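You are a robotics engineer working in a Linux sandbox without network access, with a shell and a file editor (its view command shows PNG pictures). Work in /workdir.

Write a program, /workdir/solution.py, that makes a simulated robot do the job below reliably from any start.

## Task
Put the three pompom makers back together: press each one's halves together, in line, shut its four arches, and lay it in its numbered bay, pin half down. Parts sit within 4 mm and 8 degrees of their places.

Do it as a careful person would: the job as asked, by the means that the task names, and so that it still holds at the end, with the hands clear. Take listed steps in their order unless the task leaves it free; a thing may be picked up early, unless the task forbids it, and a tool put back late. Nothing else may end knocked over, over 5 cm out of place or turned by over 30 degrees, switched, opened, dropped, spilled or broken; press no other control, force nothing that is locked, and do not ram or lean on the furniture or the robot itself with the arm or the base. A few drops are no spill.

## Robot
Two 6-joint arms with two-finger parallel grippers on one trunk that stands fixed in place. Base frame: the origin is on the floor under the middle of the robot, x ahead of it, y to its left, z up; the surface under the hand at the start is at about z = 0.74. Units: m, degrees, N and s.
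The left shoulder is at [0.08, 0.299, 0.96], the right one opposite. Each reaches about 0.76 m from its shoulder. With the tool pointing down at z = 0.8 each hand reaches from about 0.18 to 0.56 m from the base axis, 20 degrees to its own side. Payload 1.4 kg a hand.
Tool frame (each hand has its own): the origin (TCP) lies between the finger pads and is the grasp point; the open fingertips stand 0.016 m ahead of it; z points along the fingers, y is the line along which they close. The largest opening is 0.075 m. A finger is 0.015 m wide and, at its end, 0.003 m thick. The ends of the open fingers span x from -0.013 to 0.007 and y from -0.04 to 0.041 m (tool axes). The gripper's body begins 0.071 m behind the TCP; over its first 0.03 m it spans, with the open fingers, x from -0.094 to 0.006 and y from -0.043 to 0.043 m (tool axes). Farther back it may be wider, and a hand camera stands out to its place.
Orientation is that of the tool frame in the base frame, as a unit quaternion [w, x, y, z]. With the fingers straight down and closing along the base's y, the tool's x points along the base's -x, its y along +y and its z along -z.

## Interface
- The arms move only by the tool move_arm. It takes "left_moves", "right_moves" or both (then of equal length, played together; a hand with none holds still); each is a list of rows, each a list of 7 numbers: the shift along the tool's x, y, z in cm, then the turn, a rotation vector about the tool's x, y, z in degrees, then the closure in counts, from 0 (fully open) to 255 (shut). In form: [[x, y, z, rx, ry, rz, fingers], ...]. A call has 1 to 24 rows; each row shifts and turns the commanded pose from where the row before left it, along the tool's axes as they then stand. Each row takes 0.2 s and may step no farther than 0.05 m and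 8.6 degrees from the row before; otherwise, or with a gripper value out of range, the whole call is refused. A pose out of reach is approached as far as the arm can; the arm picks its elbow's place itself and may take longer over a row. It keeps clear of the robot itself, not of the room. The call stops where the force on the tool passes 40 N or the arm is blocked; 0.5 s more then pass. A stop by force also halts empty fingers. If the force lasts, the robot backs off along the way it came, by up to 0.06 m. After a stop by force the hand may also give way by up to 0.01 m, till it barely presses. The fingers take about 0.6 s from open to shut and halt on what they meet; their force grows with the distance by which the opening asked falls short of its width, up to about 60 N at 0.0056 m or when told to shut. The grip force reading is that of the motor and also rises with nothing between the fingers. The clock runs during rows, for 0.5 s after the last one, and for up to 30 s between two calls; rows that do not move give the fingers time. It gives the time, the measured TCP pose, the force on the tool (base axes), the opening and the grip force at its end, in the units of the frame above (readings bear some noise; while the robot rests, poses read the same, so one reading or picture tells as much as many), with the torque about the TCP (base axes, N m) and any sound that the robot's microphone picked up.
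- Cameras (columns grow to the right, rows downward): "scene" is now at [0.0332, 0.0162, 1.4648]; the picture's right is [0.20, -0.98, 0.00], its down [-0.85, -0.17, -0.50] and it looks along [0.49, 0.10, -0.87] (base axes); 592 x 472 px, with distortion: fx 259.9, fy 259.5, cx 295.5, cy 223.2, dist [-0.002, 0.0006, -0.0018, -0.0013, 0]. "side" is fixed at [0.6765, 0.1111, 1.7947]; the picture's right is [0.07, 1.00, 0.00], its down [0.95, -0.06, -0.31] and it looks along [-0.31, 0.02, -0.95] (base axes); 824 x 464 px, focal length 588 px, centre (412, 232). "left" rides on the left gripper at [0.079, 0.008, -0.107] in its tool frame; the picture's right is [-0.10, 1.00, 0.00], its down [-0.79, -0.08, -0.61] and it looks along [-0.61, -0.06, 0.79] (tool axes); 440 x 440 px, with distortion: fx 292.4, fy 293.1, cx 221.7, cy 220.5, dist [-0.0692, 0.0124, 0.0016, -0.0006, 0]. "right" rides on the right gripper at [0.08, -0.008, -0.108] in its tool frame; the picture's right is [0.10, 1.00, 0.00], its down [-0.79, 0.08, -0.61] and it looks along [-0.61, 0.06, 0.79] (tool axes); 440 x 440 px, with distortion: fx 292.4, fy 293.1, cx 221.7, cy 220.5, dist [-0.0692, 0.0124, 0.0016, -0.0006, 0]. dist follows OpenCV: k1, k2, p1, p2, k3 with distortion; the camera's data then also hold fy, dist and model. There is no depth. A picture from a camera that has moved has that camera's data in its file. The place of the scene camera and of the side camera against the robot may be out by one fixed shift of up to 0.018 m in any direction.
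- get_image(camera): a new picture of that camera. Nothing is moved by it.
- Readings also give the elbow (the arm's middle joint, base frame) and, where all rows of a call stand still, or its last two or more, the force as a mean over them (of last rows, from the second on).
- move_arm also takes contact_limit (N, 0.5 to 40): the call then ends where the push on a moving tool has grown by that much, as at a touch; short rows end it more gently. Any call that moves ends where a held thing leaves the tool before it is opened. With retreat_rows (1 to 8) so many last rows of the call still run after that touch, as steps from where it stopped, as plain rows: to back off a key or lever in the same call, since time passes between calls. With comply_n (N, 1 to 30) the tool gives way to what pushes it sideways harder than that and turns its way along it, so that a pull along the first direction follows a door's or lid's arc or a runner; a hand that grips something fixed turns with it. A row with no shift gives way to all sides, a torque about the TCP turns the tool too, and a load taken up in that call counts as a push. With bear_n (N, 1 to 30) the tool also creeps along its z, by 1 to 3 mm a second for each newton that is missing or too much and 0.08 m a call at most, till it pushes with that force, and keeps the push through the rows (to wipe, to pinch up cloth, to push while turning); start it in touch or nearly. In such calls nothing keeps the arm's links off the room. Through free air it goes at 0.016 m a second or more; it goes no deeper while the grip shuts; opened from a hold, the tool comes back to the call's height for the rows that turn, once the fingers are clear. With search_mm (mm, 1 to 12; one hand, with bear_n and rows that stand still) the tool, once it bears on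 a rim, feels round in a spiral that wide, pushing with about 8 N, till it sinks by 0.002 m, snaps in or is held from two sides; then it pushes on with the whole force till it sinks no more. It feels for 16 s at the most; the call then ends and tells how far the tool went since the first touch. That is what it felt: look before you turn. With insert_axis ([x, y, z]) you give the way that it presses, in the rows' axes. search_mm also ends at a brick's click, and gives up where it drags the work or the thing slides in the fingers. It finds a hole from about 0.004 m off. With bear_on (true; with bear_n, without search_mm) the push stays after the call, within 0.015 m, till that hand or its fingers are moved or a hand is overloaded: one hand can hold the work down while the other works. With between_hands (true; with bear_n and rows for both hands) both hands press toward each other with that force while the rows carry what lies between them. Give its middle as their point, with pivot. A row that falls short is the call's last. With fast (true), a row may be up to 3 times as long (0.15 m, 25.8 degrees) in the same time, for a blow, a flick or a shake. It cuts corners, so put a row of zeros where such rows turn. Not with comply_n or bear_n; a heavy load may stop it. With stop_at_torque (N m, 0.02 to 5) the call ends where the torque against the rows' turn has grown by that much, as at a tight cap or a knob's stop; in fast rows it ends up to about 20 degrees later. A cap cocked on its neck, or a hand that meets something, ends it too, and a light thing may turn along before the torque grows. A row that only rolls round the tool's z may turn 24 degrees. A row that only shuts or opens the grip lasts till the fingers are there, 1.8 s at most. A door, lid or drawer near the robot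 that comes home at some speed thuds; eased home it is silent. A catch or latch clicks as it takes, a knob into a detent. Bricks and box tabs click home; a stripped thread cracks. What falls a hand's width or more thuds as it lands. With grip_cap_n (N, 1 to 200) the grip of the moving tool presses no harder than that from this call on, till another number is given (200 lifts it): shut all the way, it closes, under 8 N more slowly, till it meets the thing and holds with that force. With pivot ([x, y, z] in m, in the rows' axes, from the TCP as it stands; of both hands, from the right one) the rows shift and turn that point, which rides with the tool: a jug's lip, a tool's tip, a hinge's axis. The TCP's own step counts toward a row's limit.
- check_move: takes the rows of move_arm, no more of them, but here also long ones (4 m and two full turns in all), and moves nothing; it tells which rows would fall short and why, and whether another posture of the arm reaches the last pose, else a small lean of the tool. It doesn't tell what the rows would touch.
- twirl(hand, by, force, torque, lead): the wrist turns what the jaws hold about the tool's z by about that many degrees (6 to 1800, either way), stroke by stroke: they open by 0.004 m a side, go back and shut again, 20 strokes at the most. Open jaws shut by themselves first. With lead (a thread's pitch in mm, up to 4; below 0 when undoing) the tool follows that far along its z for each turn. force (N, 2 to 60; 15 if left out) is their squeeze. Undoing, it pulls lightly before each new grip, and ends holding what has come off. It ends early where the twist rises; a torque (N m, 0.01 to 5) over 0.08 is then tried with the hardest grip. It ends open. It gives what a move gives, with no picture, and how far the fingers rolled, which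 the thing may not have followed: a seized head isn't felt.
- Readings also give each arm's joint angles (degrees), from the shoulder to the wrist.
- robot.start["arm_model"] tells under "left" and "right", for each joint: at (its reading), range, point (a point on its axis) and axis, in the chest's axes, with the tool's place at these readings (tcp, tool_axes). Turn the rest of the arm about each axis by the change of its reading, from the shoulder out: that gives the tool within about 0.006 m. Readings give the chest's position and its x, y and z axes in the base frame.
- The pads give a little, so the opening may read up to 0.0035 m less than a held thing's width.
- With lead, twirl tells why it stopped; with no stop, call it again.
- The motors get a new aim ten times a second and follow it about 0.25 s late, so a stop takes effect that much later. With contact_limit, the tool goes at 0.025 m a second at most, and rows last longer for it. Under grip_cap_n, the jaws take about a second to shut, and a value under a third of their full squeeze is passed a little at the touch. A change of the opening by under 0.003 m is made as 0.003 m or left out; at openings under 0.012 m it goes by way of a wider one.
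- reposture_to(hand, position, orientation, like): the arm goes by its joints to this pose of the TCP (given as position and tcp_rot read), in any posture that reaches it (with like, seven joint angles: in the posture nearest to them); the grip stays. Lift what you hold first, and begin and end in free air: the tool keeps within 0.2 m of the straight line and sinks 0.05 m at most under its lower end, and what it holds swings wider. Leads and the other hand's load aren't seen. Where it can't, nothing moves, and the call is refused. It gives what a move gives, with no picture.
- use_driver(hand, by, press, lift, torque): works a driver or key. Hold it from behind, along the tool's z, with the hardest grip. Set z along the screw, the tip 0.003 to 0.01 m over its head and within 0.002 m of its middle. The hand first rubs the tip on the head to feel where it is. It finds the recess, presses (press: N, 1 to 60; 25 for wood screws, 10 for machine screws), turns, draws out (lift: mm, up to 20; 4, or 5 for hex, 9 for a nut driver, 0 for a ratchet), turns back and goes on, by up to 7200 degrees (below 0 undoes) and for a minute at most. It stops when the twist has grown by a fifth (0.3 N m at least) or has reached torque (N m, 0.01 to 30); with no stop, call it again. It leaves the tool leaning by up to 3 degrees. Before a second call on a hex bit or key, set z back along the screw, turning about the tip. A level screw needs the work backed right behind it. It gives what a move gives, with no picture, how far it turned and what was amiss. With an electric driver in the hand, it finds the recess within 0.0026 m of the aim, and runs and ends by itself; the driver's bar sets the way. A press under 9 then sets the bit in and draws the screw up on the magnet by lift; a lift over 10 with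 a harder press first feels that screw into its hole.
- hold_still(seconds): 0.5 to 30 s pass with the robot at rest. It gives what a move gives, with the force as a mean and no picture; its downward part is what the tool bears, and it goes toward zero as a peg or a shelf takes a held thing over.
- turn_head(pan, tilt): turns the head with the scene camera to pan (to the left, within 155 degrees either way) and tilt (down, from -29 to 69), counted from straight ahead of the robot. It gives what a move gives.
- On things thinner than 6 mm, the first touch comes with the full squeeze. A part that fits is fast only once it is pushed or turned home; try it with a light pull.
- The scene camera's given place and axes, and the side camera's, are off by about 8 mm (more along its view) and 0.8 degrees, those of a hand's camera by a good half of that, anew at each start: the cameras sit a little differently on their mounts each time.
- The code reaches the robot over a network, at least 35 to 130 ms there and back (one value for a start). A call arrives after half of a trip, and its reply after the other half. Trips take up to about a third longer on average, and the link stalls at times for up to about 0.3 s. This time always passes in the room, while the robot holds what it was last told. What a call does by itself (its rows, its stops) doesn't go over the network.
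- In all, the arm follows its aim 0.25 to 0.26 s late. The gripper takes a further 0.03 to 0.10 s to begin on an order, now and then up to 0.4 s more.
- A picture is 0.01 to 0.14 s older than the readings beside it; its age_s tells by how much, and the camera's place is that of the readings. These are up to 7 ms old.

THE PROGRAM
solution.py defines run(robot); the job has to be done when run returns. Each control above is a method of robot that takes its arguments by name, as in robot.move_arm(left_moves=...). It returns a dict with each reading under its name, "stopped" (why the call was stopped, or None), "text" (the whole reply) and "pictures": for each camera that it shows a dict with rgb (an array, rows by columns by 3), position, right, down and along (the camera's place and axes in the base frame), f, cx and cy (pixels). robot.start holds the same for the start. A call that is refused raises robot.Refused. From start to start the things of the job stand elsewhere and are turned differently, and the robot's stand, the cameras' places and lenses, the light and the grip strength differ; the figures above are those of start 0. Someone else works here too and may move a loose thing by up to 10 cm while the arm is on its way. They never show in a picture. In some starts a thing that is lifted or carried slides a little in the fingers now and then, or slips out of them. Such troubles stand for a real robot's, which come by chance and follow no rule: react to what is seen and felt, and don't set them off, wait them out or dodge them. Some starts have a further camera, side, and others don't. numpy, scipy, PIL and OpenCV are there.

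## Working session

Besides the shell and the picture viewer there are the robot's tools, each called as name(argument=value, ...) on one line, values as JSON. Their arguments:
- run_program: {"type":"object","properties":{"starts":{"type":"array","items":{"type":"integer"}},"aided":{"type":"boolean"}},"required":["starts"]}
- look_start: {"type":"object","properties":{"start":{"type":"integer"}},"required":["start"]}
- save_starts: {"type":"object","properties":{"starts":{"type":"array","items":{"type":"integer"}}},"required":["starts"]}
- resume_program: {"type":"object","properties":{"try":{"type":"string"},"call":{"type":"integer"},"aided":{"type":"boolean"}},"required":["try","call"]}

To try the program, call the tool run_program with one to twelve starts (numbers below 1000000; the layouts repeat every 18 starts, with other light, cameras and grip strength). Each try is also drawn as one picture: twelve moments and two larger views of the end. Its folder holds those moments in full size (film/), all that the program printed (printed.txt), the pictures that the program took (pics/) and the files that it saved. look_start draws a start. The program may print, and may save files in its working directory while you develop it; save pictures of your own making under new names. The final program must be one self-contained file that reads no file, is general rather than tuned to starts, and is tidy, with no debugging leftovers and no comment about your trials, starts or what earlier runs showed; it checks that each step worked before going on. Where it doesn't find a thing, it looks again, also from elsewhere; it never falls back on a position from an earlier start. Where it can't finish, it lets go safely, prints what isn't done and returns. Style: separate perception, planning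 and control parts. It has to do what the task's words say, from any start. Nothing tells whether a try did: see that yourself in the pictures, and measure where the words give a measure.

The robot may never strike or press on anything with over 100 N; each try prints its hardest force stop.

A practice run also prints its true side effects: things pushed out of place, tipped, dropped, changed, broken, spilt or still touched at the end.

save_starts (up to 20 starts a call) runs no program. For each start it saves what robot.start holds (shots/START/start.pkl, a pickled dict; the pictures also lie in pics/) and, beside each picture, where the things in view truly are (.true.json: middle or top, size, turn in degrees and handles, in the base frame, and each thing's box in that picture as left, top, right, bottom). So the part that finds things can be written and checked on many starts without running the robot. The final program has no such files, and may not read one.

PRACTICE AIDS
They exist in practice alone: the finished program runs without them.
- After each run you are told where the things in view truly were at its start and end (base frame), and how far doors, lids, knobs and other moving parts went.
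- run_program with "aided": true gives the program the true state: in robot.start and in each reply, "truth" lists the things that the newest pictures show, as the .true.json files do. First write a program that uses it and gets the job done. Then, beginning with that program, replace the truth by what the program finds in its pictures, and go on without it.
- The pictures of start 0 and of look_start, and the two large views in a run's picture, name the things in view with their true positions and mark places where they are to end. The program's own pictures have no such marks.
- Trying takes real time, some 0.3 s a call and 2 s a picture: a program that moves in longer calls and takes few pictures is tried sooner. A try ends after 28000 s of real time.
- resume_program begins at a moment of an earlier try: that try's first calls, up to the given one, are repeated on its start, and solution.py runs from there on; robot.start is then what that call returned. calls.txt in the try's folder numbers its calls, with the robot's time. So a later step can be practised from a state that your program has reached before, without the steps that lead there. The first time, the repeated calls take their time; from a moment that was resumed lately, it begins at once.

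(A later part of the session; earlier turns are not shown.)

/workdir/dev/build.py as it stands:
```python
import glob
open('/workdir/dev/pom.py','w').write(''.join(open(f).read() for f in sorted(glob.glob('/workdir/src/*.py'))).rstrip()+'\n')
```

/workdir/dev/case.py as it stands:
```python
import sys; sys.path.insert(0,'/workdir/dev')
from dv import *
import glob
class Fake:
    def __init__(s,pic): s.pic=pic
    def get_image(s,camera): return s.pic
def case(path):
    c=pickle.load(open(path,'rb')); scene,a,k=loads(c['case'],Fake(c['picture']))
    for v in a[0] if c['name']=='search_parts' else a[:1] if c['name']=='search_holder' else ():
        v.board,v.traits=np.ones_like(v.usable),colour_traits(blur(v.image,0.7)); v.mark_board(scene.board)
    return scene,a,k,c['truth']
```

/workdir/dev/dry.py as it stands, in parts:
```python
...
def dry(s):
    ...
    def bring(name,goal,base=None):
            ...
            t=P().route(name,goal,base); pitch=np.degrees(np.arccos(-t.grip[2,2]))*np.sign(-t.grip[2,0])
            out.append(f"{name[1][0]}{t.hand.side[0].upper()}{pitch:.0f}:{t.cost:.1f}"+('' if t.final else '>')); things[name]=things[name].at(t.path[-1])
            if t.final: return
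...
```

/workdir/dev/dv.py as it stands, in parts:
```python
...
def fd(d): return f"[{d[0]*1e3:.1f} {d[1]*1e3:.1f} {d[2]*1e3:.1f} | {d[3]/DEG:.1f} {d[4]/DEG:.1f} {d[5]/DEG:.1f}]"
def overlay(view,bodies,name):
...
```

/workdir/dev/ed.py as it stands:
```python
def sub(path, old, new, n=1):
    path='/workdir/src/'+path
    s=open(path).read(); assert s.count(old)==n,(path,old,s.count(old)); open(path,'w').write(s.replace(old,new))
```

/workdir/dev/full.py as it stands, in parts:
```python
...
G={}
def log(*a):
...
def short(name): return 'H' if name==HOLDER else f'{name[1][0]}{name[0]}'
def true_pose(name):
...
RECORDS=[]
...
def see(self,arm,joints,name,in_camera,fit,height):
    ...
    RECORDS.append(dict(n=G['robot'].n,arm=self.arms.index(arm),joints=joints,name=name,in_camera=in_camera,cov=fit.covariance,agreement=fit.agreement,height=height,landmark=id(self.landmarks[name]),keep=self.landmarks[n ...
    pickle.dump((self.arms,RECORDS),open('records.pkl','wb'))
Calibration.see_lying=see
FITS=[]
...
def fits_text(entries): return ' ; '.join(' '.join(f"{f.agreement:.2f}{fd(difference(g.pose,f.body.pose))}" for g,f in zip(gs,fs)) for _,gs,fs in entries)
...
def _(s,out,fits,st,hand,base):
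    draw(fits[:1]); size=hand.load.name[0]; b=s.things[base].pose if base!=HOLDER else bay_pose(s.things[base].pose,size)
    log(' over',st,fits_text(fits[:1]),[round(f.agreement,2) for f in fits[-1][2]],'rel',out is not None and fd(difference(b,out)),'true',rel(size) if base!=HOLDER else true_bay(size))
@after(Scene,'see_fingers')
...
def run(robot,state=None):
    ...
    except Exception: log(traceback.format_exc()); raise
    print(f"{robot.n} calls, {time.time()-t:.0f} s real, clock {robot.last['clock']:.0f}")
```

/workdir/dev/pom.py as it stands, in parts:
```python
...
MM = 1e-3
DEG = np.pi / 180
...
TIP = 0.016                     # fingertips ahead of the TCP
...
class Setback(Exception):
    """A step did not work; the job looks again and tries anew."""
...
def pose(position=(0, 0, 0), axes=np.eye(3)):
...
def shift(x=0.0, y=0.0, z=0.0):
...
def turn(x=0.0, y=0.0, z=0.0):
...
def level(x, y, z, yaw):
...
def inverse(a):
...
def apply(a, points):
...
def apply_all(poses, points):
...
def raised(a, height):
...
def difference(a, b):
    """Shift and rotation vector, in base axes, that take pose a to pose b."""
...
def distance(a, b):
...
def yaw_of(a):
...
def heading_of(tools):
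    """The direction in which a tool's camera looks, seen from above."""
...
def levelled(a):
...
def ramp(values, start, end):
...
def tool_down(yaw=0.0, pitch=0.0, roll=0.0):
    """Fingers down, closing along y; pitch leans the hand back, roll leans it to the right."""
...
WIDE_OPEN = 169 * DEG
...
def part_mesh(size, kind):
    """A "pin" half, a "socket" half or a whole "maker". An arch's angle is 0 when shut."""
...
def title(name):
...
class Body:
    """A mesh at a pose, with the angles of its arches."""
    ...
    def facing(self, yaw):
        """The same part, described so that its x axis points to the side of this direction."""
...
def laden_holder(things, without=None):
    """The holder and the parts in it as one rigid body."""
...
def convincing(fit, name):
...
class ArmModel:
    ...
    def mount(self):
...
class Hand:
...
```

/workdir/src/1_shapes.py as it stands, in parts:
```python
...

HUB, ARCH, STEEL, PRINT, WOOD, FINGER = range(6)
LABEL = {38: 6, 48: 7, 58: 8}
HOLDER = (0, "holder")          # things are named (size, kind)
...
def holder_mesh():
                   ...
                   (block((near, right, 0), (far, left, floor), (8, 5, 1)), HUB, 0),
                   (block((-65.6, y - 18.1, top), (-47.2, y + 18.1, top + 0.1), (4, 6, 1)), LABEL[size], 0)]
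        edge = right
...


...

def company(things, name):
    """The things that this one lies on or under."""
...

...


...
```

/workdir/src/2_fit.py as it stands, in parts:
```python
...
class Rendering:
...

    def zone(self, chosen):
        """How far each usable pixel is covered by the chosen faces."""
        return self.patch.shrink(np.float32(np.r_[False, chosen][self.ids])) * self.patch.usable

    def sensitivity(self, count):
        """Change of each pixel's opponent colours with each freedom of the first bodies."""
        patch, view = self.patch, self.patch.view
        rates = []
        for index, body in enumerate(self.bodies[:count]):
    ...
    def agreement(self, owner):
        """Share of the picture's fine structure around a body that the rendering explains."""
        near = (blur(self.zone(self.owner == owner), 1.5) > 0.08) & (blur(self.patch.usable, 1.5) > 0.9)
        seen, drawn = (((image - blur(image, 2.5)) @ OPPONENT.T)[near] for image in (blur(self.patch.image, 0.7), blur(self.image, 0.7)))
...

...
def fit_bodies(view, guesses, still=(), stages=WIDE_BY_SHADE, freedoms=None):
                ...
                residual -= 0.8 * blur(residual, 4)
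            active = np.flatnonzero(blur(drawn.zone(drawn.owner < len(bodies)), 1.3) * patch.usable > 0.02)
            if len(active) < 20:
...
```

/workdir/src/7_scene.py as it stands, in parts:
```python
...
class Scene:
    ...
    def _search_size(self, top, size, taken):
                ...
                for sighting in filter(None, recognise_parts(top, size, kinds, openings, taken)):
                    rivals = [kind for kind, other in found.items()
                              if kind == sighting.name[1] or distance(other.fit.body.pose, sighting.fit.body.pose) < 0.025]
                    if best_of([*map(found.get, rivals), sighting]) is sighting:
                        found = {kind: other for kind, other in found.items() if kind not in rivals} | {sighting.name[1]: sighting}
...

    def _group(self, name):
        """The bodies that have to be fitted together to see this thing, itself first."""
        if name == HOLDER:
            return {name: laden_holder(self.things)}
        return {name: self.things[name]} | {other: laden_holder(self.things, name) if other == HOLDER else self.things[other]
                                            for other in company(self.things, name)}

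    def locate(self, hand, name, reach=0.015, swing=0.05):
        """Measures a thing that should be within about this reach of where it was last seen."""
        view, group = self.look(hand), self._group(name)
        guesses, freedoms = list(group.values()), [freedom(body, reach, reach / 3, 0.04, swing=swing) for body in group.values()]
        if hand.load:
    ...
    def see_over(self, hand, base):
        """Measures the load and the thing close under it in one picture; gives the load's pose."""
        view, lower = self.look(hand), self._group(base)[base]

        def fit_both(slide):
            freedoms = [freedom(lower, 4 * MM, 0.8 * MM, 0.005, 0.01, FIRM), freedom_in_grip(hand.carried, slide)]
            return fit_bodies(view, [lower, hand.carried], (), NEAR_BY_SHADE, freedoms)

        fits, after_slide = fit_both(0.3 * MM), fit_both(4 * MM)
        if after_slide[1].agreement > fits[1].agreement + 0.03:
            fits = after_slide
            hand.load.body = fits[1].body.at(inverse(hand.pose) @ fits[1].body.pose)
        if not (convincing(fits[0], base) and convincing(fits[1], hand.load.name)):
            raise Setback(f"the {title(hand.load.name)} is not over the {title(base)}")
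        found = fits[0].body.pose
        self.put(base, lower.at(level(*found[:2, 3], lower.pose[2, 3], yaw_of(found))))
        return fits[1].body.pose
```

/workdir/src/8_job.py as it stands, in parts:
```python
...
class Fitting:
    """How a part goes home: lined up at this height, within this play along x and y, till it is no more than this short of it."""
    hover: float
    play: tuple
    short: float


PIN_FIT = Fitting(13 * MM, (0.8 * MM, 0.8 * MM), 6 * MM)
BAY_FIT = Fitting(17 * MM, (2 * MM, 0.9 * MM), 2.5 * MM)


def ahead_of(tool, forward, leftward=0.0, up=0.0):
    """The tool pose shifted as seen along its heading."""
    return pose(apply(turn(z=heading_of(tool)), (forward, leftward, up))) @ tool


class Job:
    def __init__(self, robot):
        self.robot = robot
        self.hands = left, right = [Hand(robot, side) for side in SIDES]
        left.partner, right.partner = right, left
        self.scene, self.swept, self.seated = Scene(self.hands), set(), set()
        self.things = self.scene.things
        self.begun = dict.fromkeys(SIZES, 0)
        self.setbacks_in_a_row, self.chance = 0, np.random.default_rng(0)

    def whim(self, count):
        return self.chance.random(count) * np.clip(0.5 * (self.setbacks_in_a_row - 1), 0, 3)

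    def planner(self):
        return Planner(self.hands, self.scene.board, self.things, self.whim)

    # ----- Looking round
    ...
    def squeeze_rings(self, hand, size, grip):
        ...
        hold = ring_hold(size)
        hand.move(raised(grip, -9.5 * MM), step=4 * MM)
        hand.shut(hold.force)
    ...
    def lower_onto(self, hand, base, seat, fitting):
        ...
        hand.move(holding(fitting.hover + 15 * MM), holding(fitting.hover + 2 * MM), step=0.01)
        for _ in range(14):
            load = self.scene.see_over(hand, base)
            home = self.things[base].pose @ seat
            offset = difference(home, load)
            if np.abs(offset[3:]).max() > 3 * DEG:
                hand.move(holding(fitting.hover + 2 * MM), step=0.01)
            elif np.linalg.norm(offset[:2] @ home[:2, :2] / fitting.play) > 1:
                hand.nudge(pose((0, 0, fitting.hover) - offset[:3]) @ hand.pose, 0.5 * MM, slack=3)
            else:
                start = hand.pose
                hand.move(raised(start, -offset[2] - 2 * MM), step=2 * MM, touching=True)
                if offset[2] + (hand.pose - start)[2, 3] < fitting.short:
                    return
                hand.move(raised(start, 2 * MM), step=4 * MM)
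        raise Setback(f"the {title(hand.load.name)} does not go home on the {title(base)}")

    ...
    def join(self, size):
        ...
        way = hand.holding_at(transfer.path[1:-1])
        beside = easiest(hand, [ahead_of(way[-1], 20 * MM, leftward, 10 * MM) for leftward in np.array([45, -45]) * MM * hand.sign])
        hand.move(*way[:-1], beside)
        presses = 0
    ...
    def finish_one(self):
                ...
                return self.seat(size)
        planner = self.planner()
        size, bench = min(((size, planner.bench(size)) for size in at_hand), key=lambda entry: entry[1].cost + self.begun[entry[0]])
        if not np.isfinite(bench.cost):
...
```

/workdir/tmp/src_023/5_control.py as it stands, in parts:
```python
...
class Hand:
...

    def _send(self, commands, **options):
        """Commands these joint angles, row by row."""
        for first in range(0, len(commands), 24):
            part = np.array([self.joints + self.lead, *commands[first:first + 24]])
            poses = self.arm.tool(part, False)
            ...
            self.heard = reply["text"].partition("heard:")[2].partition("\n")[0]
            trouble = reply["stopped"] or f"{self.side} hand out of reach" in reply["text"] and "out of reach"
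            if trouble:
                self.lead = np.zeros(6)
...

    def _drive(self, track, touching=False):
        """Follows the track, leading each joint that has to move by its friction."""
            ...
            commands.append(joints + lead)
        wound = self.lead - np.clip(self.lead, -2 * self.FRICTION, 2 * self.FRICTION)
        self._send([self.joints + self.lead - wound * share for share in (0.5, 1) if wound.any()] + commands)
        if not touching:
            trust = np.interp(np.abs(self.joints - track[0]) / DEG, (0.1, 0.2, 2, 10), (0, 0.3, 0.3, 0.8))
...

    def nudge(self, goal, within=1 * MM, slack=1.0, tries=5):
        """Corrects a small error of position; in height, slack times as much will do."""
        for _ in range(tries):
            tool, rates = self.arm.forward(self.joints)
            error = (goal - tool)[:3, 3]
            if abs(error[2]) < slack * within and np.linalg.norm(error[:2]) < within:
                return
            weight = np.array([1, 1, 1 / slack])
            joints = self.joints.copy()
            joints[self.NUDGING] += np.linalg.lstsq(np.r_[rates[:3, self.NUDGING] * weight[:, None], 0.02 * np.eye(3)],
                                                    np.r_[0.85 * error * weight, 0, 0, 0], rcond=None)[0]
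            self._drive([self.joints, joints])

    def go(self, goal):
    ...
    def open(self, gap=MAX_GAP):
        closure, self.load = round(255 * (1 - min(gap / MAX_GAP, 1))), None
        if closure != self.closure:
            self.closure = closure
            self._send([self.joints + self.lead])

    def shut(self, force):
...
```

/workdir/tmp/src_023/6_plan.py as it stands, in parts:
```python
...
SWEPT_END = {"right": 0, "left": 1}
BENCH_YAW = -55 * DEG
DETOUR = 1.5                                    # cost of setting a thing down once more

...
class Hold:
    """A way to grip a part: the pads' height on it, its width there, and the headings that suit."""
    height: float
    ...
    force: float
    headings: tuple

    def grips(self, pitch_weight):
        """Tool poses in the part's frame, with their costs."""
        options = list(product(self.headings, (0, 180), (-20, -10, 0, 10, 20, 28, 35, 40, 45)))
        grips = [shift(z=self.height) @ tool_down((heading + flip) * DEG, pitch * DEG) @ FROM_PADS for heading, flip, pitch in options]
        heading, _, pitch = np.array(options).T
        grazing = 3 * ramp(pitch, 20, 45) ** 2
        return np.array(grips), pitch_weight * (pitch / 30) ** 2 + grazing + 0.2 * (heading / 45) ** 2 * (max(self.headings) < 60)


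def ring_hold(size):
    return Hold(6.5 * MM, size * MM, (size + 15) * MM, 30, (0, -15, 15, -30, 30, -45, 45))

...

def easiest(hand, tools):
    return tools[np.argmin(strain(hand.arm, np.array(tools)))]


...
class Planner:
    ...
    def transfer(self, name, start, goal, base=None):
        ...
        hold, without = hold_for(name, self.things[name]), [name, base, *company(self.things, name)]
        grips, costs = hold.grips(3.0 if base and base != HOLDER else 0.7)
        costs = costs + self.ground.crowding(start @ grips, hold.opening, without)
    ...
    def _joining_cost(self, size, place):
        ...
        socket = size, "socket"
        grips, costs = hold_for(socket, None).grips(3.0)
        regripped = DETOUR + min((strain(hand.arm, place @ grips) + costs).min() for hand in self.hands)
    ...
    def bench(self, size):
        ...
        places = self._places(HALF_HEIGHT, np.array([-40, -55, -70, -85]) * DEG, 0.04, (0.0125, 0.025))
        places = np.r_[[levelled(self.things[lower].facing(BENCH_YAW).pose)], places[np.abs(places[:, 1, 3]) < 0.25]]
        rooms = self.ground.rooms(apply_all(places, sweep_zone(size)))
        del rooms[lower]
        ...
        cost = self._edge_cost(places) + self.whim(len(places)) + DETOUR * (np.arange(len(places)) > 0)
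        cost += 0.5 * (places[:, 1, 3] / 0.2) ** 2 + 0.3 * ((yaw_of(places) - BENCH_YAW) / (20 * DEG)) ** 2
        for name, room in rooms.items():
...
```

```bash
cd /workdir/dev; export OMP_NUM_THREADS=1; cat > ../tmp/ed1.py <<'EOF'
import sys; sys.path.insert(0,'/workdir/dev')
from ed import sub
sub('1_shapes.py','HUB, ARCH, STEEL, PRINT, WOOD, FINGER = range(6)\nLABEL = {38: 6, 48: 7, 58: 8}','HUB, ARCH, STEEL, PRINT, WOOD, FINGER, DIGITS = range(7)\nLABEL = {38: 7, 48: 8, 58: 9}')
sub('1_shapes.py','''(4, 6, 1)), LABEL[size], 0)]''','''(4, 6, 1)), LABEL[size], 0),
                   (block((-62.9, y - 10, top), (-49.9, y + 10, top + 0.2), (1, 1, 1)), DIGITS, 0)]''')
sub('2_fit.py','''    def zone(self, chosen):
        """How far each usable pixel is covered by the chosen faces."""
        return self.patch.shrink(np.float32(np.r_[False, chosen][self.ids])) * self.patch.usable
''','''    def zone(self, chosen):
        """How far each usable pixel is covered by the chosen faces."""
        return self.patch.shrink(np.float32(np.r_[False, chosen][self.ids])) * self.patch.usable

    def telling(self):
        """The usable pixels, less the labels' digits, which are not drawn."""
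        return self.patch.usable * (blur(self.zone(self.material == DIGITS), 1.3) < 0.1)
''')
sub('2_fit.py','''(blur(self.patch.usable, 1.5) > 0.9)''','''(blur(self.telling(), 1.5) > 0.9)''')
sub('2_fit.py','''1.3) * patch.usable > 0.02)''','''1.3) * (drawn.telling() if scale == 1 else patch.usable) > 0.02)''')
sub('7_scene.py','''                    rivals = [kind for kind, other in found.items()
                              if kind == sighting.name[1] or distance(other.fit.body.pose, sighting.fit.body.pose) < 0.025]
''','''                    rivals = [kind for kind, other in found.items() if kind == sighting.name[1] or overlap(other.fit.body, sighting.fit.body)]
''')
sub('1_shapes.py','''def company(things, name):''','''def overlap(a, b):
    """Whether the middle of one body lies within the outline of the other."""
    return any(np.linalg.norm(one.faces()[:, 0, :2] - other.pose[:2, 3], axis=1).min() < 8 * MM for one, other in ((a, b), (b, a)))


def company(things, name):''')
EOF
python ../tmp/ed1.py; python build.py; cat > e9.py <<'EOF'
"""see_over variants on holder cases."""
from case import *
import full
from full import G, true_pose, FITS, short
class R: n=0; last={}
def true_off(size):
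    a,h=true_pose((size,'pin')),true_pose(HOLDER)
    return (apply(inverse(level(*h[0],h[1]*DEG)),a[0])-(*BAY_PLACE[size],BAY_FLOOR+HALF_HEIGHT))*1e3
def variant(s,hand,mask,rise,tilt,stages):
    view=s.look(hand); lower=s._group(HOLDER)[HOLDER]
    if mask:
        lower=s.things[HOLDER]
        for n in company(s.things,HOLDER): view.usable*=1-view.silhouette(s.things[n].faces(),15)*(1-view.silhouette(hand.carried.faces(),9))
    fits=fit_bodies(view,[lower,hand.carried],(),stages,[freedom(lower,4*MM,rise,tilt,0.01,FIRM),freedom_in_grip(hand.carried,2*MM)])
    d=difference(fits[0].body.pose@bay_pose(np.eye(4),hand.load.name[0]),fits[1].body.pose)[:3]*1e3
    return d,fits,view
V=[(0,0.8*MM,0.005,NEAR_BY_SHADE),(0,3*MM,0.015,NEAR_BY_SHADE),(1,0.8*MM,0.005,NEAR_BY_SHADE),(1,3*MM,0.015,NEAR_BY_SHADE),(1,3*MM,0.015,WIDE_BY_SHADE)]
files=sorted(glob.glob('/workdir/runs/023_*/c*_see_over.pkl')); res=[]
for f in files[int(sys.argv[1])::4]:
    s,a,k,tr=case(f); r=R(); r.truth=tr; G['robot']=r
    if a[1]!=HOLDER: continue
    t=true_off(a[0].load.name[0]); line=f'{f[23:-13]:10s}'
    for i,v in enumerate(V):
        d,fits,view=variant(s,a[0],*v); e=d-t; line+=f' |{e[0]:5.1f}{e[1]:5.1f}{e[2]:5.1f} {fits[0].agreement:.2f}'
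        if i==3 and 'c458' in f: overlay(view,[x.body for x in fits],'/workdir/tmp/t0.jpg')
    print(line,flush=True)
EOF
time (python e9.py 0 > ../tmp/e8_0.txt 2>&1 & python e9.py 1 > ../tmp/e8_1.txt 2>&1; wait); sort ../tmp/e8_[01].txt | cut -c1-170
```

```text
0/c485     | -0.4 -1.0  0.5 0.81 | -0.3 -1.0  0.5 0.81 | -0.4 -1.0  0.5 0.81 | -0.3 -1.0  0.5 0.81 | -0.3 -1.0  0.5 0.81
0/c491     |  0.4 -1.0  0.2 0.81 |  0.3 -1.0  0.2 0.81 |  0.4 -1.0  0.2 0.81 |  0.3 -1.0  0.2 0.81 |  0.3 -1.0  0.2 0.81
0/c768     | -3.5  8.2  1.6 0.69 | -3.5  8.1  1.6 0.69 | -3.1  7.7 -0.1 0.67 | -3.1  7.8 -0.1 0.67 | -6.1 14.0 -3.4 0.66
0/c774     | -1.8  1.5  0.4 0.68 | -1.8  1.4  0.3 0.68 | -1.8  1.5  0.3 0.66 | -1.8  1.5  0.2 0.66 | -4.5 10.9  2.7 0.67
0/c789     | -1.5  3.6  2.0 0.68 | -1.5  3.6  2.0 0.68 | -1.6  3.9  2.1 0.66 | -1.6  3.8  2.0 0.66 | -5.9 13.5 -3.7 0.66
0/c792     | -1.4  1.7  0.4 0.67 | -1.4  1.7  0.4 0.67 | -1.6  2.4  0.7 0.66 | -1.6  2.3  0.6 0.66 | -5.8 12.5 -4.1 0.66
0/c806     | -1.9  1.3  0.7 0.69 | -1.9  1.3  0.7 0.69 | -1.9  1.4  0.7 0.67 | -1.9  1.3  0.8 0.67 | -5.9 12.2 -2.4 0.67
0/c809     | -2.2  2.6  1.7 0.68 | -2.3  2.8  1.8 0.68 | -2.4  2.9  1.9 0.66 | -2.4  3.0  1.9 0.66 | -6.2 13.2 -2.5 0.66
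0/c867     |  0.5 -0.9 -0.1 0.79 |  0.4 -0.9 -0.0 0.79 |  0.3 -1.0  0.2 0.84 |  0.3 -1.0  0.2 0.84 |  0.3 -1.0  0.2 0.84
101/c240   |  0.4 -0.9  0.7 0.81 |  0.3 -0.9  0.7 0.81 |  0.4 -0.9  0.7 0.81 |  0.3 -0.9  0.7 0.81 |  0.3 -0.9  0.7 0.81
101/c246   |  0.6 -1.2  0.2 0.83 |  0.6 -1.2  0.2 0.83 |  0.6 -1.2  0.2 0.83 |  0.6 -1.2  0.2 0.83 |  0.6 -1.2  0.2 0.83
101/c375   |  0.1 -0.6 -0.1 0.82 |  0.1 -0.5 -0.1 0.82 |  0.1 -0.6  0.0 0.86 |  0.0 -0.6  0.0 0.86 |  0.1 -0.6  0.0 0.86
101/c563   |  2.4 -1.9 -0.5 0.63 |  2.4 -1.9 -0.5 0.63 |  3.0 -1.3 -1.2 0.71 |  3.0 -1.3 -1.2 0.71 |  3.0 -1.3 -1.3 0.71
104/c530   | -3.5  1.2  1.9 0.85 | -3.4  1.2  1.9 0.85 | -3.5  1.2  1.9 0.85 | -3.4  1.2  1.9 0.85 | -4.2  1.8  2.2 0.85
104/c536   | -0.9 -0.4  0.3 0.83 | -0.9 -0.4  0.3 0.83 | -0.9 -0.4  0.3 0.83 | -0.9 -0.4  0.3 0.83 | -1.0 -0.3  0.3 0.84
3/c365     | -0.7 -0.9  0.2 0.70 | -0.7 -0.9  0.2 0.70 | -0.7 -1.0  0.4 0.81 | -0.7 -1.0  0.5 0.81 | -0.7 -1.0  0.5 0.81
3/c371     | -0.5 -1.0 -0.1 0.70 | -0.5 -1.0 -0.1 0.70 | -0.2 -1.1  0.2 0.82 | -0.2 -1.1  0.2 0.82 | -0.2 -1.1  0.2 0.82
3/c378     | -0.5 -1.1 -0.4 0.69 | -0.5 -1.1 -0.4 0.69 | -0.2 -1.2 -0.2 0.81 | -0.2 -1.2 -0.2 0.82 | -0.2 -1.2 -0.2 0.82
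3/c380     | -0.9 -0.9 -0.5 0.70 | -0.9 -0.9 -0.5 0.70 | -0.5 -1.1 -0.3 0.82 | -0.5 -1.1 -0.3 0.82 | -0.5 -1.1 -0.3 0.82
3/c386     | -0.6 -1.0  0.1 0.69 | -0.6 -1.1  0.1 0.69 | -0.4 -1.2  0.3 0.80 | -0.4 -1.2  0.3 0.80 | -0.4 -1.2  0.3 0.80
3/c388     | -0.9 -0.8  0.4 0.70 | -0.9 -0.8  0.4 0.70 | -0.6 -0.9  0.6 0.82 | -0.6 -0.9  0.6 0.82 | -0.6 -0.9  0.6 0.82
3/c394     | -0.2 -0.9  0.4 0.68 | -0.2 -0.9  0.5 0.69 |  0.2 -1.1  0.5 0.82 |  0.2 -1.2  0.5 0.82 |  0.2 -1.2  0.5 0.82
3/c396     | -0.5 -1.1 -0.5 0.69 | -0.5 -1.1 -0.4 0.69 | -0.2 -1.3 -0.2 0.83 | -0.2 -1.3 -0.2 0.82 | -0.2 -1.3 -0.2 0.82
3/c455     | -0.6  2.4 -0.2 0.58 | -0.7  2.3  0.4 0.59 | -0.5 -0.9 -0.5 0.85 | -0.5 -0.8 -0.5 0.85 | -0.5 -0.8 -0.5 0.85
3/c458     | -0.5  1.6  1.7 0.57 | -0.6  1.5  2.0 0.55 | -0.3 -1.2  1.0 0.80 | -0.3 -1.2  1.0 0.80 | -0.3 -1.2  0.9 0.80
3/c467     | -0.6  2.3  1.8 0.68 | -0.6  2.2  1.8 0.68 | -0.4 -0.6  1.0 0.85 | -0.4 -0.6  1.0 0.85 | -0.4 -0.6  1.0 0.85
3/c473     | -0.8  2.5  1.2 0.64 | -0.9  2.4  1.2 0.64 | -0.8 -0.8  0.8 0.83 | -0.8 -0.9  0.5 0.81 | -0.8 -0.8  0.8 0.84
3/c530     |  0.5 -0.7  0.3 0.70 |  0.5 -0.7  0.4 0.70 |  0.7 -0.9  0.4 0.81 |  0.7 -0.9  0.4 0.81 |  0.7 -0.9  0.4 0.81
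3/c626     |  0.2 -0.9  0.6 0.82 |  0.2 -0.9  0.6 0.82 |  0.2 -0.9  0.6 0.86 |  0.2 -0.9  0.6 0.86 |  0.2 -0.9  0.6 0.86
3/c758     | -0.2 -1.1 -0.5 0.66 | -0.2 -1.1 -0.4 0.67 | -0.2 -0.9  0.0 0.83 | -0.2 -0.9  0.1 0.83 | -0.2 -0.9  0.1 0.83
3/c764     |  0.2 -1.2  0.4 0.69 |  0.2 -1.2  0.5 0.70 |  0.2 -1.0  0.5 0.81 |  0.1 -1.0  0.6 0.81 |  0.1 -1.0  0.6 0.81
real	2m35.426s
user	4m51.274s
sys	0m8.315s
```

```bash
cd /workdir/dev; export OMP_NUM_THREADS=1; cat > ../tmp/ed2.py <<'EOF'
import sys; sys.path.insert(0,'/workdir/dev')
from ed import sub
# ---- control
sub('5_control.py','''    def _send(self, commands, **options):
        """Commands these joint angles, row by row."""
        for first in range(0, len(commands), 24):
''','''    def _in_rows(self, commands):
        """The commands, with more in between where a step is too long for one row."""
        rows = [self.joints + self.lead]
        for command in commands:
            step = difference(*self.arm.tool(np.array([rows[-1], command]), False))
            count = int(max(np.linalg.norm(step[:3]) / 0.045, np.linalg.norm(step[3:]) / (8 * DEG))) + 1
            rows += list(np.linspace(rows[-1], command, count + 1)[1:])
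        return rows[1:]

    def _send(self, commands, **options):
        """Commands these joint angles, row by row."""
        commands = self._in_rows(commands)
        for first in range(0, len(commands), 24):
''')
sub('5_control.py','''            trouble = reply["stopped"] or f"{self.side} hand out of reach" in reply["text"] and "out of reach"
''','''            fell_short = f"{self.side} hand out of reach" in reply["text"] and np.ptp(part, axis=0).max() > 2 * DEG
            trouble = reply["stopped"] or fell_short and "out of reach"
''')
sub('5_control.py','''        wound = self.lead - np.clip(self.lead, -2 * self.FRICTION, 2 * self.FRICTION)
        self._send([self.joints + self.lead - wound * share for share in (0.5, 1) if wound.any()] + commands)
''','''        self._send(self._unwinding() + commands)
''')
sub('5_control.py','''    def _drive(self, track, touching=False):''','''    def _unwinding(self):
        """Commands that take the strain out of joints that press on something."""
        wound = self.lead - np.clip(self.lead, -2 * self.FRICTION, 2 * self.FRICTION)
        return [self.joints + self.lead - wound * share for share in (0.5, 1) if wound.any()]

    def _drive(self, track, touching=False):''')
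sub('5_control.py','''        if closure != self.closure:
            self.closure = closure
''','''        if closure != self.closure:
            self._send(self._unwinding())
            self.closure = closure
''')
sub('5_control.py','''    def nudge(self, goal, within=1 * MM, slack=1.0, tries=5):
        """Corrects a small error of position; in height, slack times as much will do."""
        for _ in range(tries):
            tool, rates = self.arm.forward(self.joints)
            error = (goal - tool)[:3, 3]
            if abs(error[2]) < slack * within and np.linalg.norm(error[:2]) < within:
                return
            weight = np.array([1, 1, 1 / slack])
            joints = self.joints.copy()
            joints[self.NUDGING] += np.linalg.lstsq(np.r_[rates[:3, self.NUDGING] * weight[:, None], 0.02 * np.eye(3)],
                                                    np.r_[0.85 * error * weight, 0, 0, 0], rcond=None)[0]
            self._drive([self.joints, joints])
''','''    def nudge(self, goal, within=1 * MM, slack=1.0, tries=4):
        """Corrects a small error of position, as far as small turns of the joints can; in height, slack times as much will do."""
        weight = np.array([1, 1, 1 / slack])
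        for _ in range(tries):
            tool, rates = self.arm.forward(self.joints)
            error, rates = (goal - tool)[:3, 3] * weight, rates[:3, self.NUDGING] * weight[:, None]
            turns = np.linalg.solve(rates.T @ rates + 0.04 ** 2 * np.eye(3), rates.T @ error)
            if np.linalg.norm(rates @ turns) < within:
                return
            self._drive([self.joints, self.joints + 0.9 * turns @ np.eye(6)[self.NUDGING]])
''')
# ---- scene
sub('7_scene.py','''    def _group(self, name):
        """The bodies that have to be fitted together to see this thing, itself first."""
        if name == HOLDER:
            return {name: laden_holder(self.things)}
        return {name: self.things[name]} | {other: laden_holder(self.things, name) if other == HOLDER else self.things[other]
                                            for other in company(self.things, name)}
''','''    def _look_at(self, hand, name):
        """A view and the bodies that have to be fitted to see this thing, itself first; others in the holder are left out."""
        view, names = self.look(hand), [name] + company(self.things, name) * (name != HOLDER)
        for other in set(company(self.things, HOLDER)) - set(names) if HOLDER in names else ():
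            in_front = view.silhouette(hand.carried.faces(), 9) if hand.load else 0
            view.usable *= 1 - view.silhouette(self.things[other].faces(), 13) * (1 - in_front)
        return view, {name: self.things[name] for name in names}
''')
sub('7_scene.py','''        view, group = self.look(hand), self._group(name)
''','''        view, group = self._look_at(hand, name)
''')
sub('7_scene.py','''        """Measures the load and the thing close under it in one picture; gives the load's pose."""
        view, lower = self.look(hand), self._group(base)[base]

        def fit_both(slide):
            freedoms = [freedom(lower, 4 * MM, 0.8 * MM, 0.005, 0.01, FIRM), freedom_in_grip(hand.carried, slide)]
            return fit_bodies(view, [lower, hand.carried], (), NEAR_BY_SHADE, freedoms)

        fits, after_slide = fit_both(0.3 * MM), fit_both(4 * MM)
        if after_slide[1].agreement > fits[1].agreement + 0.03:
            fits = after_slide
            hand.load.body = fits[1].body.at(inverse(hand.pose) @ fits[1].body.pose)
        if not (convincing(fits[0], base) and convincing(fits[1], hand.load.name)):
            raise Setback(f"the {title(hand.load.name)} is not over the {title(base)}")
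        found = fits[0].body.pose
        self.put(base, lower.at(level(*found[:2, 3], lower.pose[2, 3], yaw_of(found))))
        return fits[1].body.pose
''','''        """Measures the load and the thing close under it in one picture."""
        (view, _), lower = self._look_at(hand, base), self.things[base]

        def fit_both(slide):
            freedoms = [freedom(lower, 4 * MM, 1 * MM, 0.005, 0.01, FIRM), freedom_in_grip(hand.carried, slide)]
            return fit_bodies(view, [lower, hand.carried], (), NEAR_BY_SHADE, freedoms)

        as_held, after_slide = fit_both(0.3 * MM), fit_both(4 * MM)
        below, held = after_slide if after_slide[1].agreement > as_held[1].agreement + 0.03 else as_held
        if not (convincing(below, base) and convincing(held, hand.load.name)):
            raise Setback(f"the {title(hand.load.name)} is not over the {title(base)}")
        hand.load.body = held.body.at(inverse(hand.pose) @ held.body.pose)
        self.put(base, lower.at(levelled(below.body.pose)))
''')
# ---- job
sub('8_job.py','''        for _ in range(14):
            load = self.scene.see_over(hand, base)
            home = self.things[base].pose @ seat
            offset = difference(home, load)
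            if np.abs(offset[3:]).max() > 3 * DEG:
                hand.move(holding(fitting.hover + 2 * MM), step=0.01)
            elif np.linalg.norm(offset[:2] @ home[:2, :2] / fitting.play) > 1:
                hand.nudge(pose((0, 0, fitting.hover) - offset[:3]) @ hand.pose, 0.5 * MM, slack=3)
            else:
                start = hand.pose
                hand.move(raised(start, -offset[2] - 2 * MM), step=2 * MM, touching=True)
                if offset[2] + (hand.pose - start)[2, 3] < fitting.short:
                    return
                hand.move(raised(start, 2 * MM), step=4 * MM)
''','''        for leniency in np.r_[1, 1, np.linspace(1, 2, 10)]:
            self.scene.see_over(hand, base)
            home = self.things[base].pose @ seat
            offset = difference(home, hand.carried.pose)
            if np.abs(offset[3:]).max() > 3 * DEG * leniency or np.abs(offset[:3] - (0, 0, fitting.hover)).max() > 8 * MM * leniency:
                hand.move(holding(fitting.hover + 2 * MM), step=0.01)
            elif np.linalg.norm(offset[:2] @ home[:2, :2] / fitting.play) > leniency:
                hand.nudge(pose((0, 0, fitting.hover) - offset[:3]) @ hand.pose, 0.4 * MM, slack=3)
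            else:
                hand.move(raised(hand.pose, -offset[2] - fitting.beyond), step=2 * MM, touching=True)
                if (hand.carried.pose - home)[2, 3] < fitting.short:
                    return
                hand.move(raised(hand.pose, fitting.hover), holding(fitting.hover + 2 * MM), step=4 * MM)
''')
sub('8_job.py','''    """How a part goes home: lined up at this height, within this play along x and y, till it is no more than this short of it."""
    hover: float
    play: tuple
    short: float


PIN_FIT = Fitting(13 * MM, (0.8 * MM, 0.8 * MM), 6 * MM)
BAY_FIT = Fitting(17 * MM, (2 * MM, 0.9 * MM), 2.5 * MM)
''','''    """How a part goes home: lined up at some height within some play along x and y, and sent a little beyond; it may stay this short."""
    hover: float
    play: tuple
    beyond: float
    short: float


PIN_FIT = Fitting(13 * MM, (0.8 * MM, 0.8 * MM), 2 * MM, 6 * MM)
BAY_FIT = Fitting(20 * MM, (2 * MM, 0.9 * MM), 5 * MM, 4 * MM)
''')
sub('8_job.py','''        beside = easiest(hand, [ahead_of(way[-1], 20 * MM, leftward, 10 * MM) for leftward in np.array([45, -45]) * MM * hand.sign])
''','''        beside = outlook(hand, way[-1], self.things[pin])
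''')
sub('8_job.py','''def ahead_of(tool, forward, leftward=0.0, up=0.0):
    """The tool pose shifted as seen along its heading."""
    return pose(apply(turn(z=heading_of(tool)), (forward, leftward, up))) @ tool


''','')
sub('6_plan.py','''def easiest(hand, tools):
    return tools[np.argmin(strain(hand.arm, np.array(tools)))]
''','''def ahead_of(tool, forward, leftward=0.0, up=0.0):
    """The tool pose shifted as seen along its heading."""
    return pose(apply(turn(z=heading_of(tool)), (forward, leftward, up))) @ tool


def outlook(hand, over, body):
    """A tool pose near this one from which the camera sees the body past the fingers and their load."""
    def bearings(points):
        return points[:, :2] / points[:, 2:].clip(0.01)

    shifts = np.array(list(product((-25, 0, 25), (-60, -40, 40, 60), (10, 30)))) * MM
    tools, to_camera = np.array([ahead_of(over, *step) for step in shifts]), inverse(hand.arm.mount())
    load = thinned(hand.load.body.faces().reshape(-1, 3), 4 * MM)
    screen = cKDTree(bearings(apply(to_camera, np.r_[load, apply(hand.load.body.pose @ shift(z=-HALF_HEIGHT) @ inverse(hand.load.body.pose), load),
                                                     hand_points(hand.gap)[0]])))
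    points, costs = thinned(body.faces().reshape(-1, 3), 5 * MM), strain(hand.arm, tools) + np.linalg.norm(shifts, axis=1) / 0.05
    for index, tool in enumerate(tools):
        seen = bearings(apply(to_camera @ inverse(tool), points))
        costs[index] += 8 * np.mean((screen.query(seen)[0] < 0.04) | (np.abs(seen).max(1) > 0.72))
    return tools[np.argmin(costs)]
''')
sub('8_job.py','''        planner = self.planner()
        size, bench''','''        for size in at_hand:
            if (size, "pin") in self.things and (size, "socket") in company(self.things, (size, "pin")):
                return self.join(size)
        planner = self.planner()
        size, bench''')
sub('6_plan.py','''        places = np.r_[[levelled(self.things[lower].facing(BENCH_YAW).pose)], places[np.abs(places[:, 1, 3]) < 0.25]]
''','''        places = np.r_[[levelled(self.things[lower].facing(BENCH_YAW).pose)], places[np.abs(places[:, 1, 3]) < BENCH_SPAN]]
''')
sub('6_plan.py','''        cost += 0.5 * (places[:, 1, 3] / 0.2) ** 2 + 0.3''','''        cost += 4 * (places[:, 1, 3] / BENCH_SPAN) ** 4 + 0.3''')
sub('6_plan.py','''BENCH_YAW = -55 * DEG
''','''BENCH_YAW, BENCH_SPAN = -55 * DEG, 0.22
''')
# own-shape clearance of grips
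sub('6_plan.py','''    def grips(self, pitch_weight):
        """Tool poses in the part's frame, with their costs."""
        options = list(product(self.headings, (0, 180), (-20, -10, 0, 10, 20, 28, 35, 40, 45)))
        grips = [shift(z=self.height) @ tool_down((heading + flip) * DEG, pitch * DEG) @ FROM_PADS for heading, flip, pitch in options]
        heading, _, pitch = np.array(options).T
        grazing = 3 * ramp(pitch, 20, 45) ** 2
        return np.array(grips), pitch_weight * (pitch / 30) ** 2 + grazing + 0.2 * (heading / 45) ** 2 * (max(self.headings) < 60)
''','''    def clearance(self, grips, body):
        """How far the closing fingers stay from the bits of the part that stand out beyond its gripped width."""
        points = thinned(body.at(np.eye(4)).faces().reshape(-1, 3), 2.5 * MM) + (0, 0, self.plunge)
        x, y, z = np.moveaxis(apply_all(np.linalg.inv(grips), points), -1, 0)
        outside = np.maximum(z - TIP, np.maximum(x - 9 * MM, 0.82 * (-5.25 * MM - x) - 0.57 * (TIP - z)))
        return np.where((np.abs(y) > self.width / 2 + 2.5 * MM) & (np.abs(y) < self.opening / 2 + 8 * MM), outside, 1).min(1)

    def grips(self, body, pitch_weight):
        """Tool poses in the part's frame, with their costs."""
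        options = list(product(self.headings, (0, 180), (-20, -10, 0, 10, 20, 28, 35, 40, 45)))
        grips = np.array([shift(z=self.height) @ tool_down((heading + flip) * DEG, pitch * DEG) @ FROM_PADS for heading, flip, pitch in options])
        heading, _, pitch = np.array(options).T
        grazing = 3 * ramp(pitch, 20, 45) ** 2 + 5 * ramp(self.clearance(grips, body), 6 * MM, 0) ** 2
        return grips, pitch_weight * (pitch / 30) ** 2 + grazing + 0.2 * (heading / 45) ** 2 * (max(self.headings) < 60)
''')
sub('6_plan.py','''    """A way to grip a part: the pads' height on it, its width there, and the headings that suit."""''','''    """A way to grip a part: the pads' height on it, its width there, the headings that suit, and how much deeper it is tried first."""''')
sub('6_plan.py','''    headings: tuple
''','''    headings: tuple
    plunge: float = 0.0
''')
sub('6_plan.py','''(0, -15, 15, -30, 30, -45, 45))''','''(0, -15, 15, -30, 30, -45, 45), 9.5 * MM)''')
sub('6_plan.py','''hold.grips(3.0 if base and base != HOLDER else 0.7)''','''hold.grips(self.things[name], 3.0 if base and base != HOLDER else 0.7)''')
sub('6_plan.py','''hold_for(socket, None).grips(3.0)''','''hold_for(socket, None).grips(self.things[socket], 3.0)''')
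sub('8_job.py','''raised(grip, -9.5 * MM)''','''raised(grip, -hold.plunge)''')
EOF
python ../tmp/ed2.py; python build.py; cat > ../tmp/cl.py <<'EOF'
import sys; sys.path.insert(0,'/workdir/dev')
from dv import *
for name,ang in (((38,'maker'),0),((58,'maker'),0),((38,'pin'),WIDE_OPEN),((58,'pin'),WIDE_OPEN),((38,'socket'),WIDE_OPEN),((58,'socket'),WIDE_OPEN)):
    b=Body(part_mesh(*name),np.eye(4),[ang]*(4 if name[1]=='maker' else 2)); h=hold_for(name,b); t=time.time(); g,c=h.grips(b,0.7); t=time.time()-t
    cl=h.clearance(g,b).reshape(len(h.headings),2,-1)[:,0]; print(name,f'{t:.3f}s','pitch -20 0 20 35 45')
    print('  '+' | '.join(f'{hd}: '+' '.join(f'{min(v*1e3,99):.0f}' for v in row[[0,2,4,6,8]]) for hd,row in zip(h.headings,cl)))
EOF
python ../tmp/cl.py
```

```text
(38, 'maker') 0.022s pitch -20 0 20 35 45
  0: 99 99 99 99 99 | -15: 99 99 99 99 99 | 15: 99 99 99 99 99 | -30: -7 3 12 5 0 | 30: 99 99 99 99 99 | -45: -15 -8 -1 -7 -11 | 45: -15 -8 -1 -7 -11
(58, 'maker') 0.024s pitch -20 0 20 35 45
  0: 99 99 99 99 99 | -15: 99 99 99 99 99 | 15: 99 99 99 99 99 | -30: 0 13 23 15 9 | 30: 99 99 99 99 99 | -45: -10 1 9 2 -3 | 45: -10 1 10 3 -3
(38, 'pin') 0.015s pitch -20 0 20 35 45
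  -80: 1 3 1 0 0 | -60: -4 -0 1 0 -0 | -40: -2 3 1 -0 0 | -20: 1 3 1 0 0 | 0: 1 3 1 0 0 | 20: 1 3 1 0 0 | 40: -1 3 1 0 0 | 60: -4 -0 1 0 -0 | 80: 1 3 1 0 0
(58, 'pin') 0.014s pitch -20 0 20 35 45
  -80: 1 3 1 0 1 | -60: 1 3 1 0 0 | -40: 1 3 1 0 -0 | -20: 1 3 1 0 0 | 0: 1 3 1 0 0 | 20: 1 3 1 0 1 | 40: 1 3 1 0 -0 | 60: 1 3 1 0 0 | 80: 1 3 1 0 1
(38, 'socket') 0.010s pitch -20 0 20 35 45
  0: 99 99 99 99 99 | -15: 18 26 30 28 24 | 15: 20 31 37 33 28 | -30: 1 6 9 8 5 | 30: 1 6 9 8 5
(58, 'socket') 0.009s pitch -20 0 20 35 45
  0: 99 99 99 99 99 | -15: 26 36 42 38 33 | 15: 41 60 72 62 53 | -30: 7 15 20 17 13 | 30: 7 15 20 17 13
```

```bash
cd /workdir/dev; export OMP_NUM_THREADS=1; cat > ../tmp/ed3.py <<'EOF'
import sys; sys.path.insert(0,'/workdir/dev')
from ed import sub
sub('6_plan.py','''        x, y, z = np.moveaxis(apply_all(np.linalg.inv(grips), points), -1, 0)
''','''        x, y, z = np.moveaxis(apply_all(np.linalg.inv(grips), points[points[:, 2] > self.height - 8 * MM]), -1, 0)
''')
sub('6_plan.py','''(0, -15, 15, -30, 30, -45, 45), 9.5''','''(0, -15, 15, -28, 28, -38, 38), 9.5''')
EOF
python ../tmp/ed3.py; python build.py; python ../tmp/cl.py | head -6; sed -i 's|out.append(f"{name\[1\]\[0\]}{t.hand.side\[0\].upper()}{pitch:.0f}:{t.cost:.1f}"|el=min(t.hand.arm.reach(p@t.grip)[2] for p in (things[name].pose,t.path[-1]))/DEG; out.append(f"{name[1][0]}{t.hand.side[0].upper()}{pitch:.0f}:{t.cost:.1f}"+(f"e{el:.0f}" if el<50 else "")|' dry.py; time (python dry.py 0 9 > ../tmp/d0.txt 2>&1 & python dry.py 9 18 > ../tmp/d1.txt 2>&1; wait); cat ../tmp/d[01].txt
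```

```text
(38, 'maker') 0.023s pitch -20 0 20 35 45
  0: 99 99 99 99 99 | -15: 99 99 99 99 99 | 15: 99 99 99 99 99 | -28: -4 7 16 9 3 | 28: 99 99 99 99 99 | -38: -13 -4 4 -2 -7 | 38: -13 -4 4 -2 -7
(58, 'maker') 0.022s pitch -20 0 20 35 45
  0: 99 99 99 99 99 | -15: 99 99 99 99 99 | 15: 99 99 99 99 99 | -28: 99 99 99 99 99 | 28: 99 99 99 99 99 | -38: -4 7 16 9 3 | 38: 99 99 99 99 99
(38, 'pin') 0.014s pitch -20 0 20 35 45
  -80: 99 99 99 99 99 | -60: -4 -0 3 2 -0 | -40: -2 3 7 5 3 | -20: 1 7 12 9 6 | 0: 14 26 33 27 22 | 20: 1 7 12 9 6 | 40: -1 4 7 5 3 | 60: -4 -0 2 1 -0 | 80: 99 99 99 99 99
0 7s | 38@(0.37,0.05,-70)3.2 [48 sR0:0.0] pL0:0.2 sR0:0.0 mL10:0.3e49 | 48@(0.36,0.07,-70)1.8 pL0:0.2 sR0:0.1 mL20:0.9 | 58@(0.35,0.10,-70)2.1 pL0:0.2 sR0:0.1 mR28:1.4
1 9s | 38@(0.36,-0.00,-55)1.7 pL0:0.2 sR0:0.0 mL28:1.1 | 48@(0.36,-0.03,-70)1.9 pL0:0.2 sR0:0.2 mR20:0.8 | 58@(0.34,-0.00,-70)2.1 pL0:0.2 sR0:0.2 mR20:0.7
2 9s | 38@(0.32,-0.00,-70)3.5 [48 sR0:0.2] pL0:0.2 sR0:0.1 mL20:0.5 | 48@(0.34,0.04,-85)3.3 pL0:0.2 sR0:0.2 mR20:0.8 | 58@(0.35,0.12,-85)3.2 pL0:0.2 sR0:0.3 mR20:0.8
3 16s | 38@(0.44,0.05,-70)2.4 pL0:0.1 sR10:0.7e46 mL35:2.2 | 48@(0.44,0.02,-55)1.9 pL28:1.2 sR0:0.1 mL40:5.0 | 58@(0.44,-0.01,-70)1.8 pL0:0.1 sR0:0.1 mR45:4.9e49
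4 12s | 48@(0.36,-0.06,-70)3.3 [48 sR0:0.2] pL0:0.1 sR0:0.2 mR20:0.5 | 38@(0.36,-0.06,-55)1.9 pL0:0.0 sR0:0.2 mL28:2.4 | 58@(0.35,-0.00,-70)2.1 pL0:0.0 sR0:0.2 mR20:0.7
5 7s | 38@(0.32,0.04,-70)2.1 pL0:0.0 sR0:0.1 mL10:0.3 | 48@(0.31,0.04,-70)3.3 pL0:0.1 sR0:0.2 mL-10:0.5 | 58@(0.31,0.07,-85)4.3 pL0:0.2 sR0:0.3 mR20:0.7
6 8s | 38@(0.37,0.07,-55)1.7 pL0:0.1 sR0:0.1 mL28:1.1 | 48@(0.36,-0.03,-70)1.8 pL0:0.0 sR0:0.1 mR20:0.8 | 58@(0.35,-0.06,-70)2.1 pL0:0.0 sR0:0.2 mR20:0.7
7 9s | 38@(0.37,0.07,-55)1.7 pL0:0.2 sR0:0.1 mL28:1.1 | 48@(0.36,-0.00,-70)1.9 pL0:0.0 sR0:0.2 mR20:0.8 | 58@(0.35,-0.06,-70)2.1 pL0:0.1 sR0:0.2 mR20:0.7
8 19s | 48@(0.45,-0.01,-70)3.2 [58 pL-10:0.3] pL20:0.5e49 sR0:0.0 mR35:2.3 | 38@(0.45,-0.05,-70)3.0 pL20:0.5 sR20:1.4 mR40:4.2e49 | 58@(0.44,-0.05,-70)3.1 pL0:0.1 sR20:1.4 mR28:1.9e44
9 7s | 48@(0.36,-0.06,-70)1.7 pL0:0.2 sR0:0.0 mR20:0.7e46 | 38@(0.35,-0.00,-70)1.8 pL0:0.2 sR0:0.2 mL20:2.0 | 58@(0.34,-0.00,-70)2.1 pL0:0.0 sR0:0.2 mR20:0.7
10 8s | 38@(0.39,-0.13,-70)2.6 pL20:0.5 sR0:0.1 mL20:0.5 | 48@(0.37,0.12,-55)2.6 pL0:0.2 sL0:0.2 mR28:1.2 | 58@(0.36,-0.08,-70)2.1 pL0:0.1 sR0:0.2 mR20:0.7
11 8s | 38@(0.40,-0.03,-55)1.8 pR0:0.1 sR0:0.3 mR28:1.1 | 48@(0.39,-0.03,-55)1.5 pL0:0.2 sR0:0.0 mR28:1.2 | 58@(0.39,-0.08,-55)1.6 pL0:0.2 sR0:0.1 mR20:0.6
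12 18s | 38@(0.45,-0.01,-70)1.9 pL10:0.2 sR0:0.2 mL35:2.3e49 | 48@(0.44,-0.01,-70)1.9 pL20:0.5 sR0:0.2 mR45:5.8e41 | 58@(0.44,-0.01,-70)3.2 pL0:0.1 sR20:1.8e47 mR40:3.5e49
13 10s | 38@(0.39,0.10,-70)2.0 pL0:0.1 sR0:0.2 mL35:2.3e48 | 48@(0.41,0.04,-55)1.9 pL0:0.1 sR0:0.0 mR28:1.2 | 58@(0.39,-0.03,-55)1.6 pL0:0.2 sR0:0.1 mR20:0.9e48
14 19s | 38@(0.45,-0.01,-70)1.7 pL10:0.2 sR0:0.0 mL35:2.3e49 | 48@(0.44,-0.01,-70)3.2 pL20:0.5 sR20:1.6 mR45:5.8e41 | 58@(0.44,-0.01,-70)3.2 pL0:0.2 sR20:1.6 mR40:3.5e49
15 16s | 38@(0.45,-0.00,-70)2.2 pL10:0.2e49 sR10:0.5 mL40:3.4e49 | 48@(0.44,-0.00,-70)1.9 pL0:0.2 sR0:0.2 mR40:4.0e45 | 58@(0.44,-0.03,-70)2.2 pL0:0.2 sR10:0.5 mR35:2.5e50
16 6s | 38@(0.35,0.10,-85)2.7 pL0:0.2 sR0:0.3 mL10:0.4e49 | 48@(0.32,0.07,-85)2.8 pL0:0.2 sR0:0.1 mL-10:1.0 | 58@(0.36,-0.03,-55)1.9 pL0:0.2 sR0:0.2 mR28:1.2
17 15s | 38@(0.40,-0.01,-70)3.2 pR0:0.1 sR0:0.2 mR40:3.4 | 48@(0.46,-0.05,-70)1.9 pL20:0.5 sR0:0.0 mR35:2.4 | 58@(0.44,-0.03,-70)2.0 pL10:0.3 sR0:0.3 mR28:1.9e44
real	1m47.915s
user	3m19.742s
sys	0m2.755s
```

```bash
cd /workdir/dev; python - <<'EOF'
s=open('full.py').read()
s=s.replace("'rel',out is not None and fd(difference(b,out))","'rel',fd(difference(b,hand.carried.body.pose if 0 else hand.carried.pose))").replace("hand.carried.body.pose if 0 else ","")
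s=s.replace("log(' over',st,fits_text(fits[:1]),[round(f.agreement,2) for f in fits[-1][2]]","log(' over',st,[[round(f.agreement,2) for f in e[2]] for e in fits]")
s=s.replace("    pickle.dump((self.arms,RECORDS),open('records.pkl','wb'))\n","")
s=s.replace("""    print(f"{robot.n} calls,""","""    pickle.dump(RECORDS,open('records.pkl','wb'))
    print(f"cpu {time.process_time():.0f} s, {robot.n} calls,""")
open('full.py','w').write(s)
EOF
cat > ../solution.py <<'EOF'
import sys; sys.path.insert(0,'/workdir/dev')
from full import run
EOF
cat > sm.sh <<'EOF'
#!/bin/bash
# sm.sh RUNPREFIX [width]: the main events of each try
for d in /workdir/runs/$1*; do echo "== ${d##*/} $(tail -1 $d/printed.txt)"; grep -E '!!!|JOINED|SHUT|SEATED|Traceback|Error' $d/log.txt | grep -v "lies shut" | sed -E 's/ t=[0-9]+//; s/\([0-9.]+s\) //; s/Looking again, because //; s/-0\.0/0/g; s/\.0\b//g; s/ +/ /g; s/SEATED ([0-9]+) \[[^]]*\]/SEATED \1/' | grep -v -E 'JOINED [0-9]+ \[|SHUT [0-9]+ \[' | cut -c1-${2:-130}; done
EOF
chmod +x sm.sh; rm -rf ../runs/00[2-9]_* ../runs/01[0-7]_*
```

```text
(no output)
```

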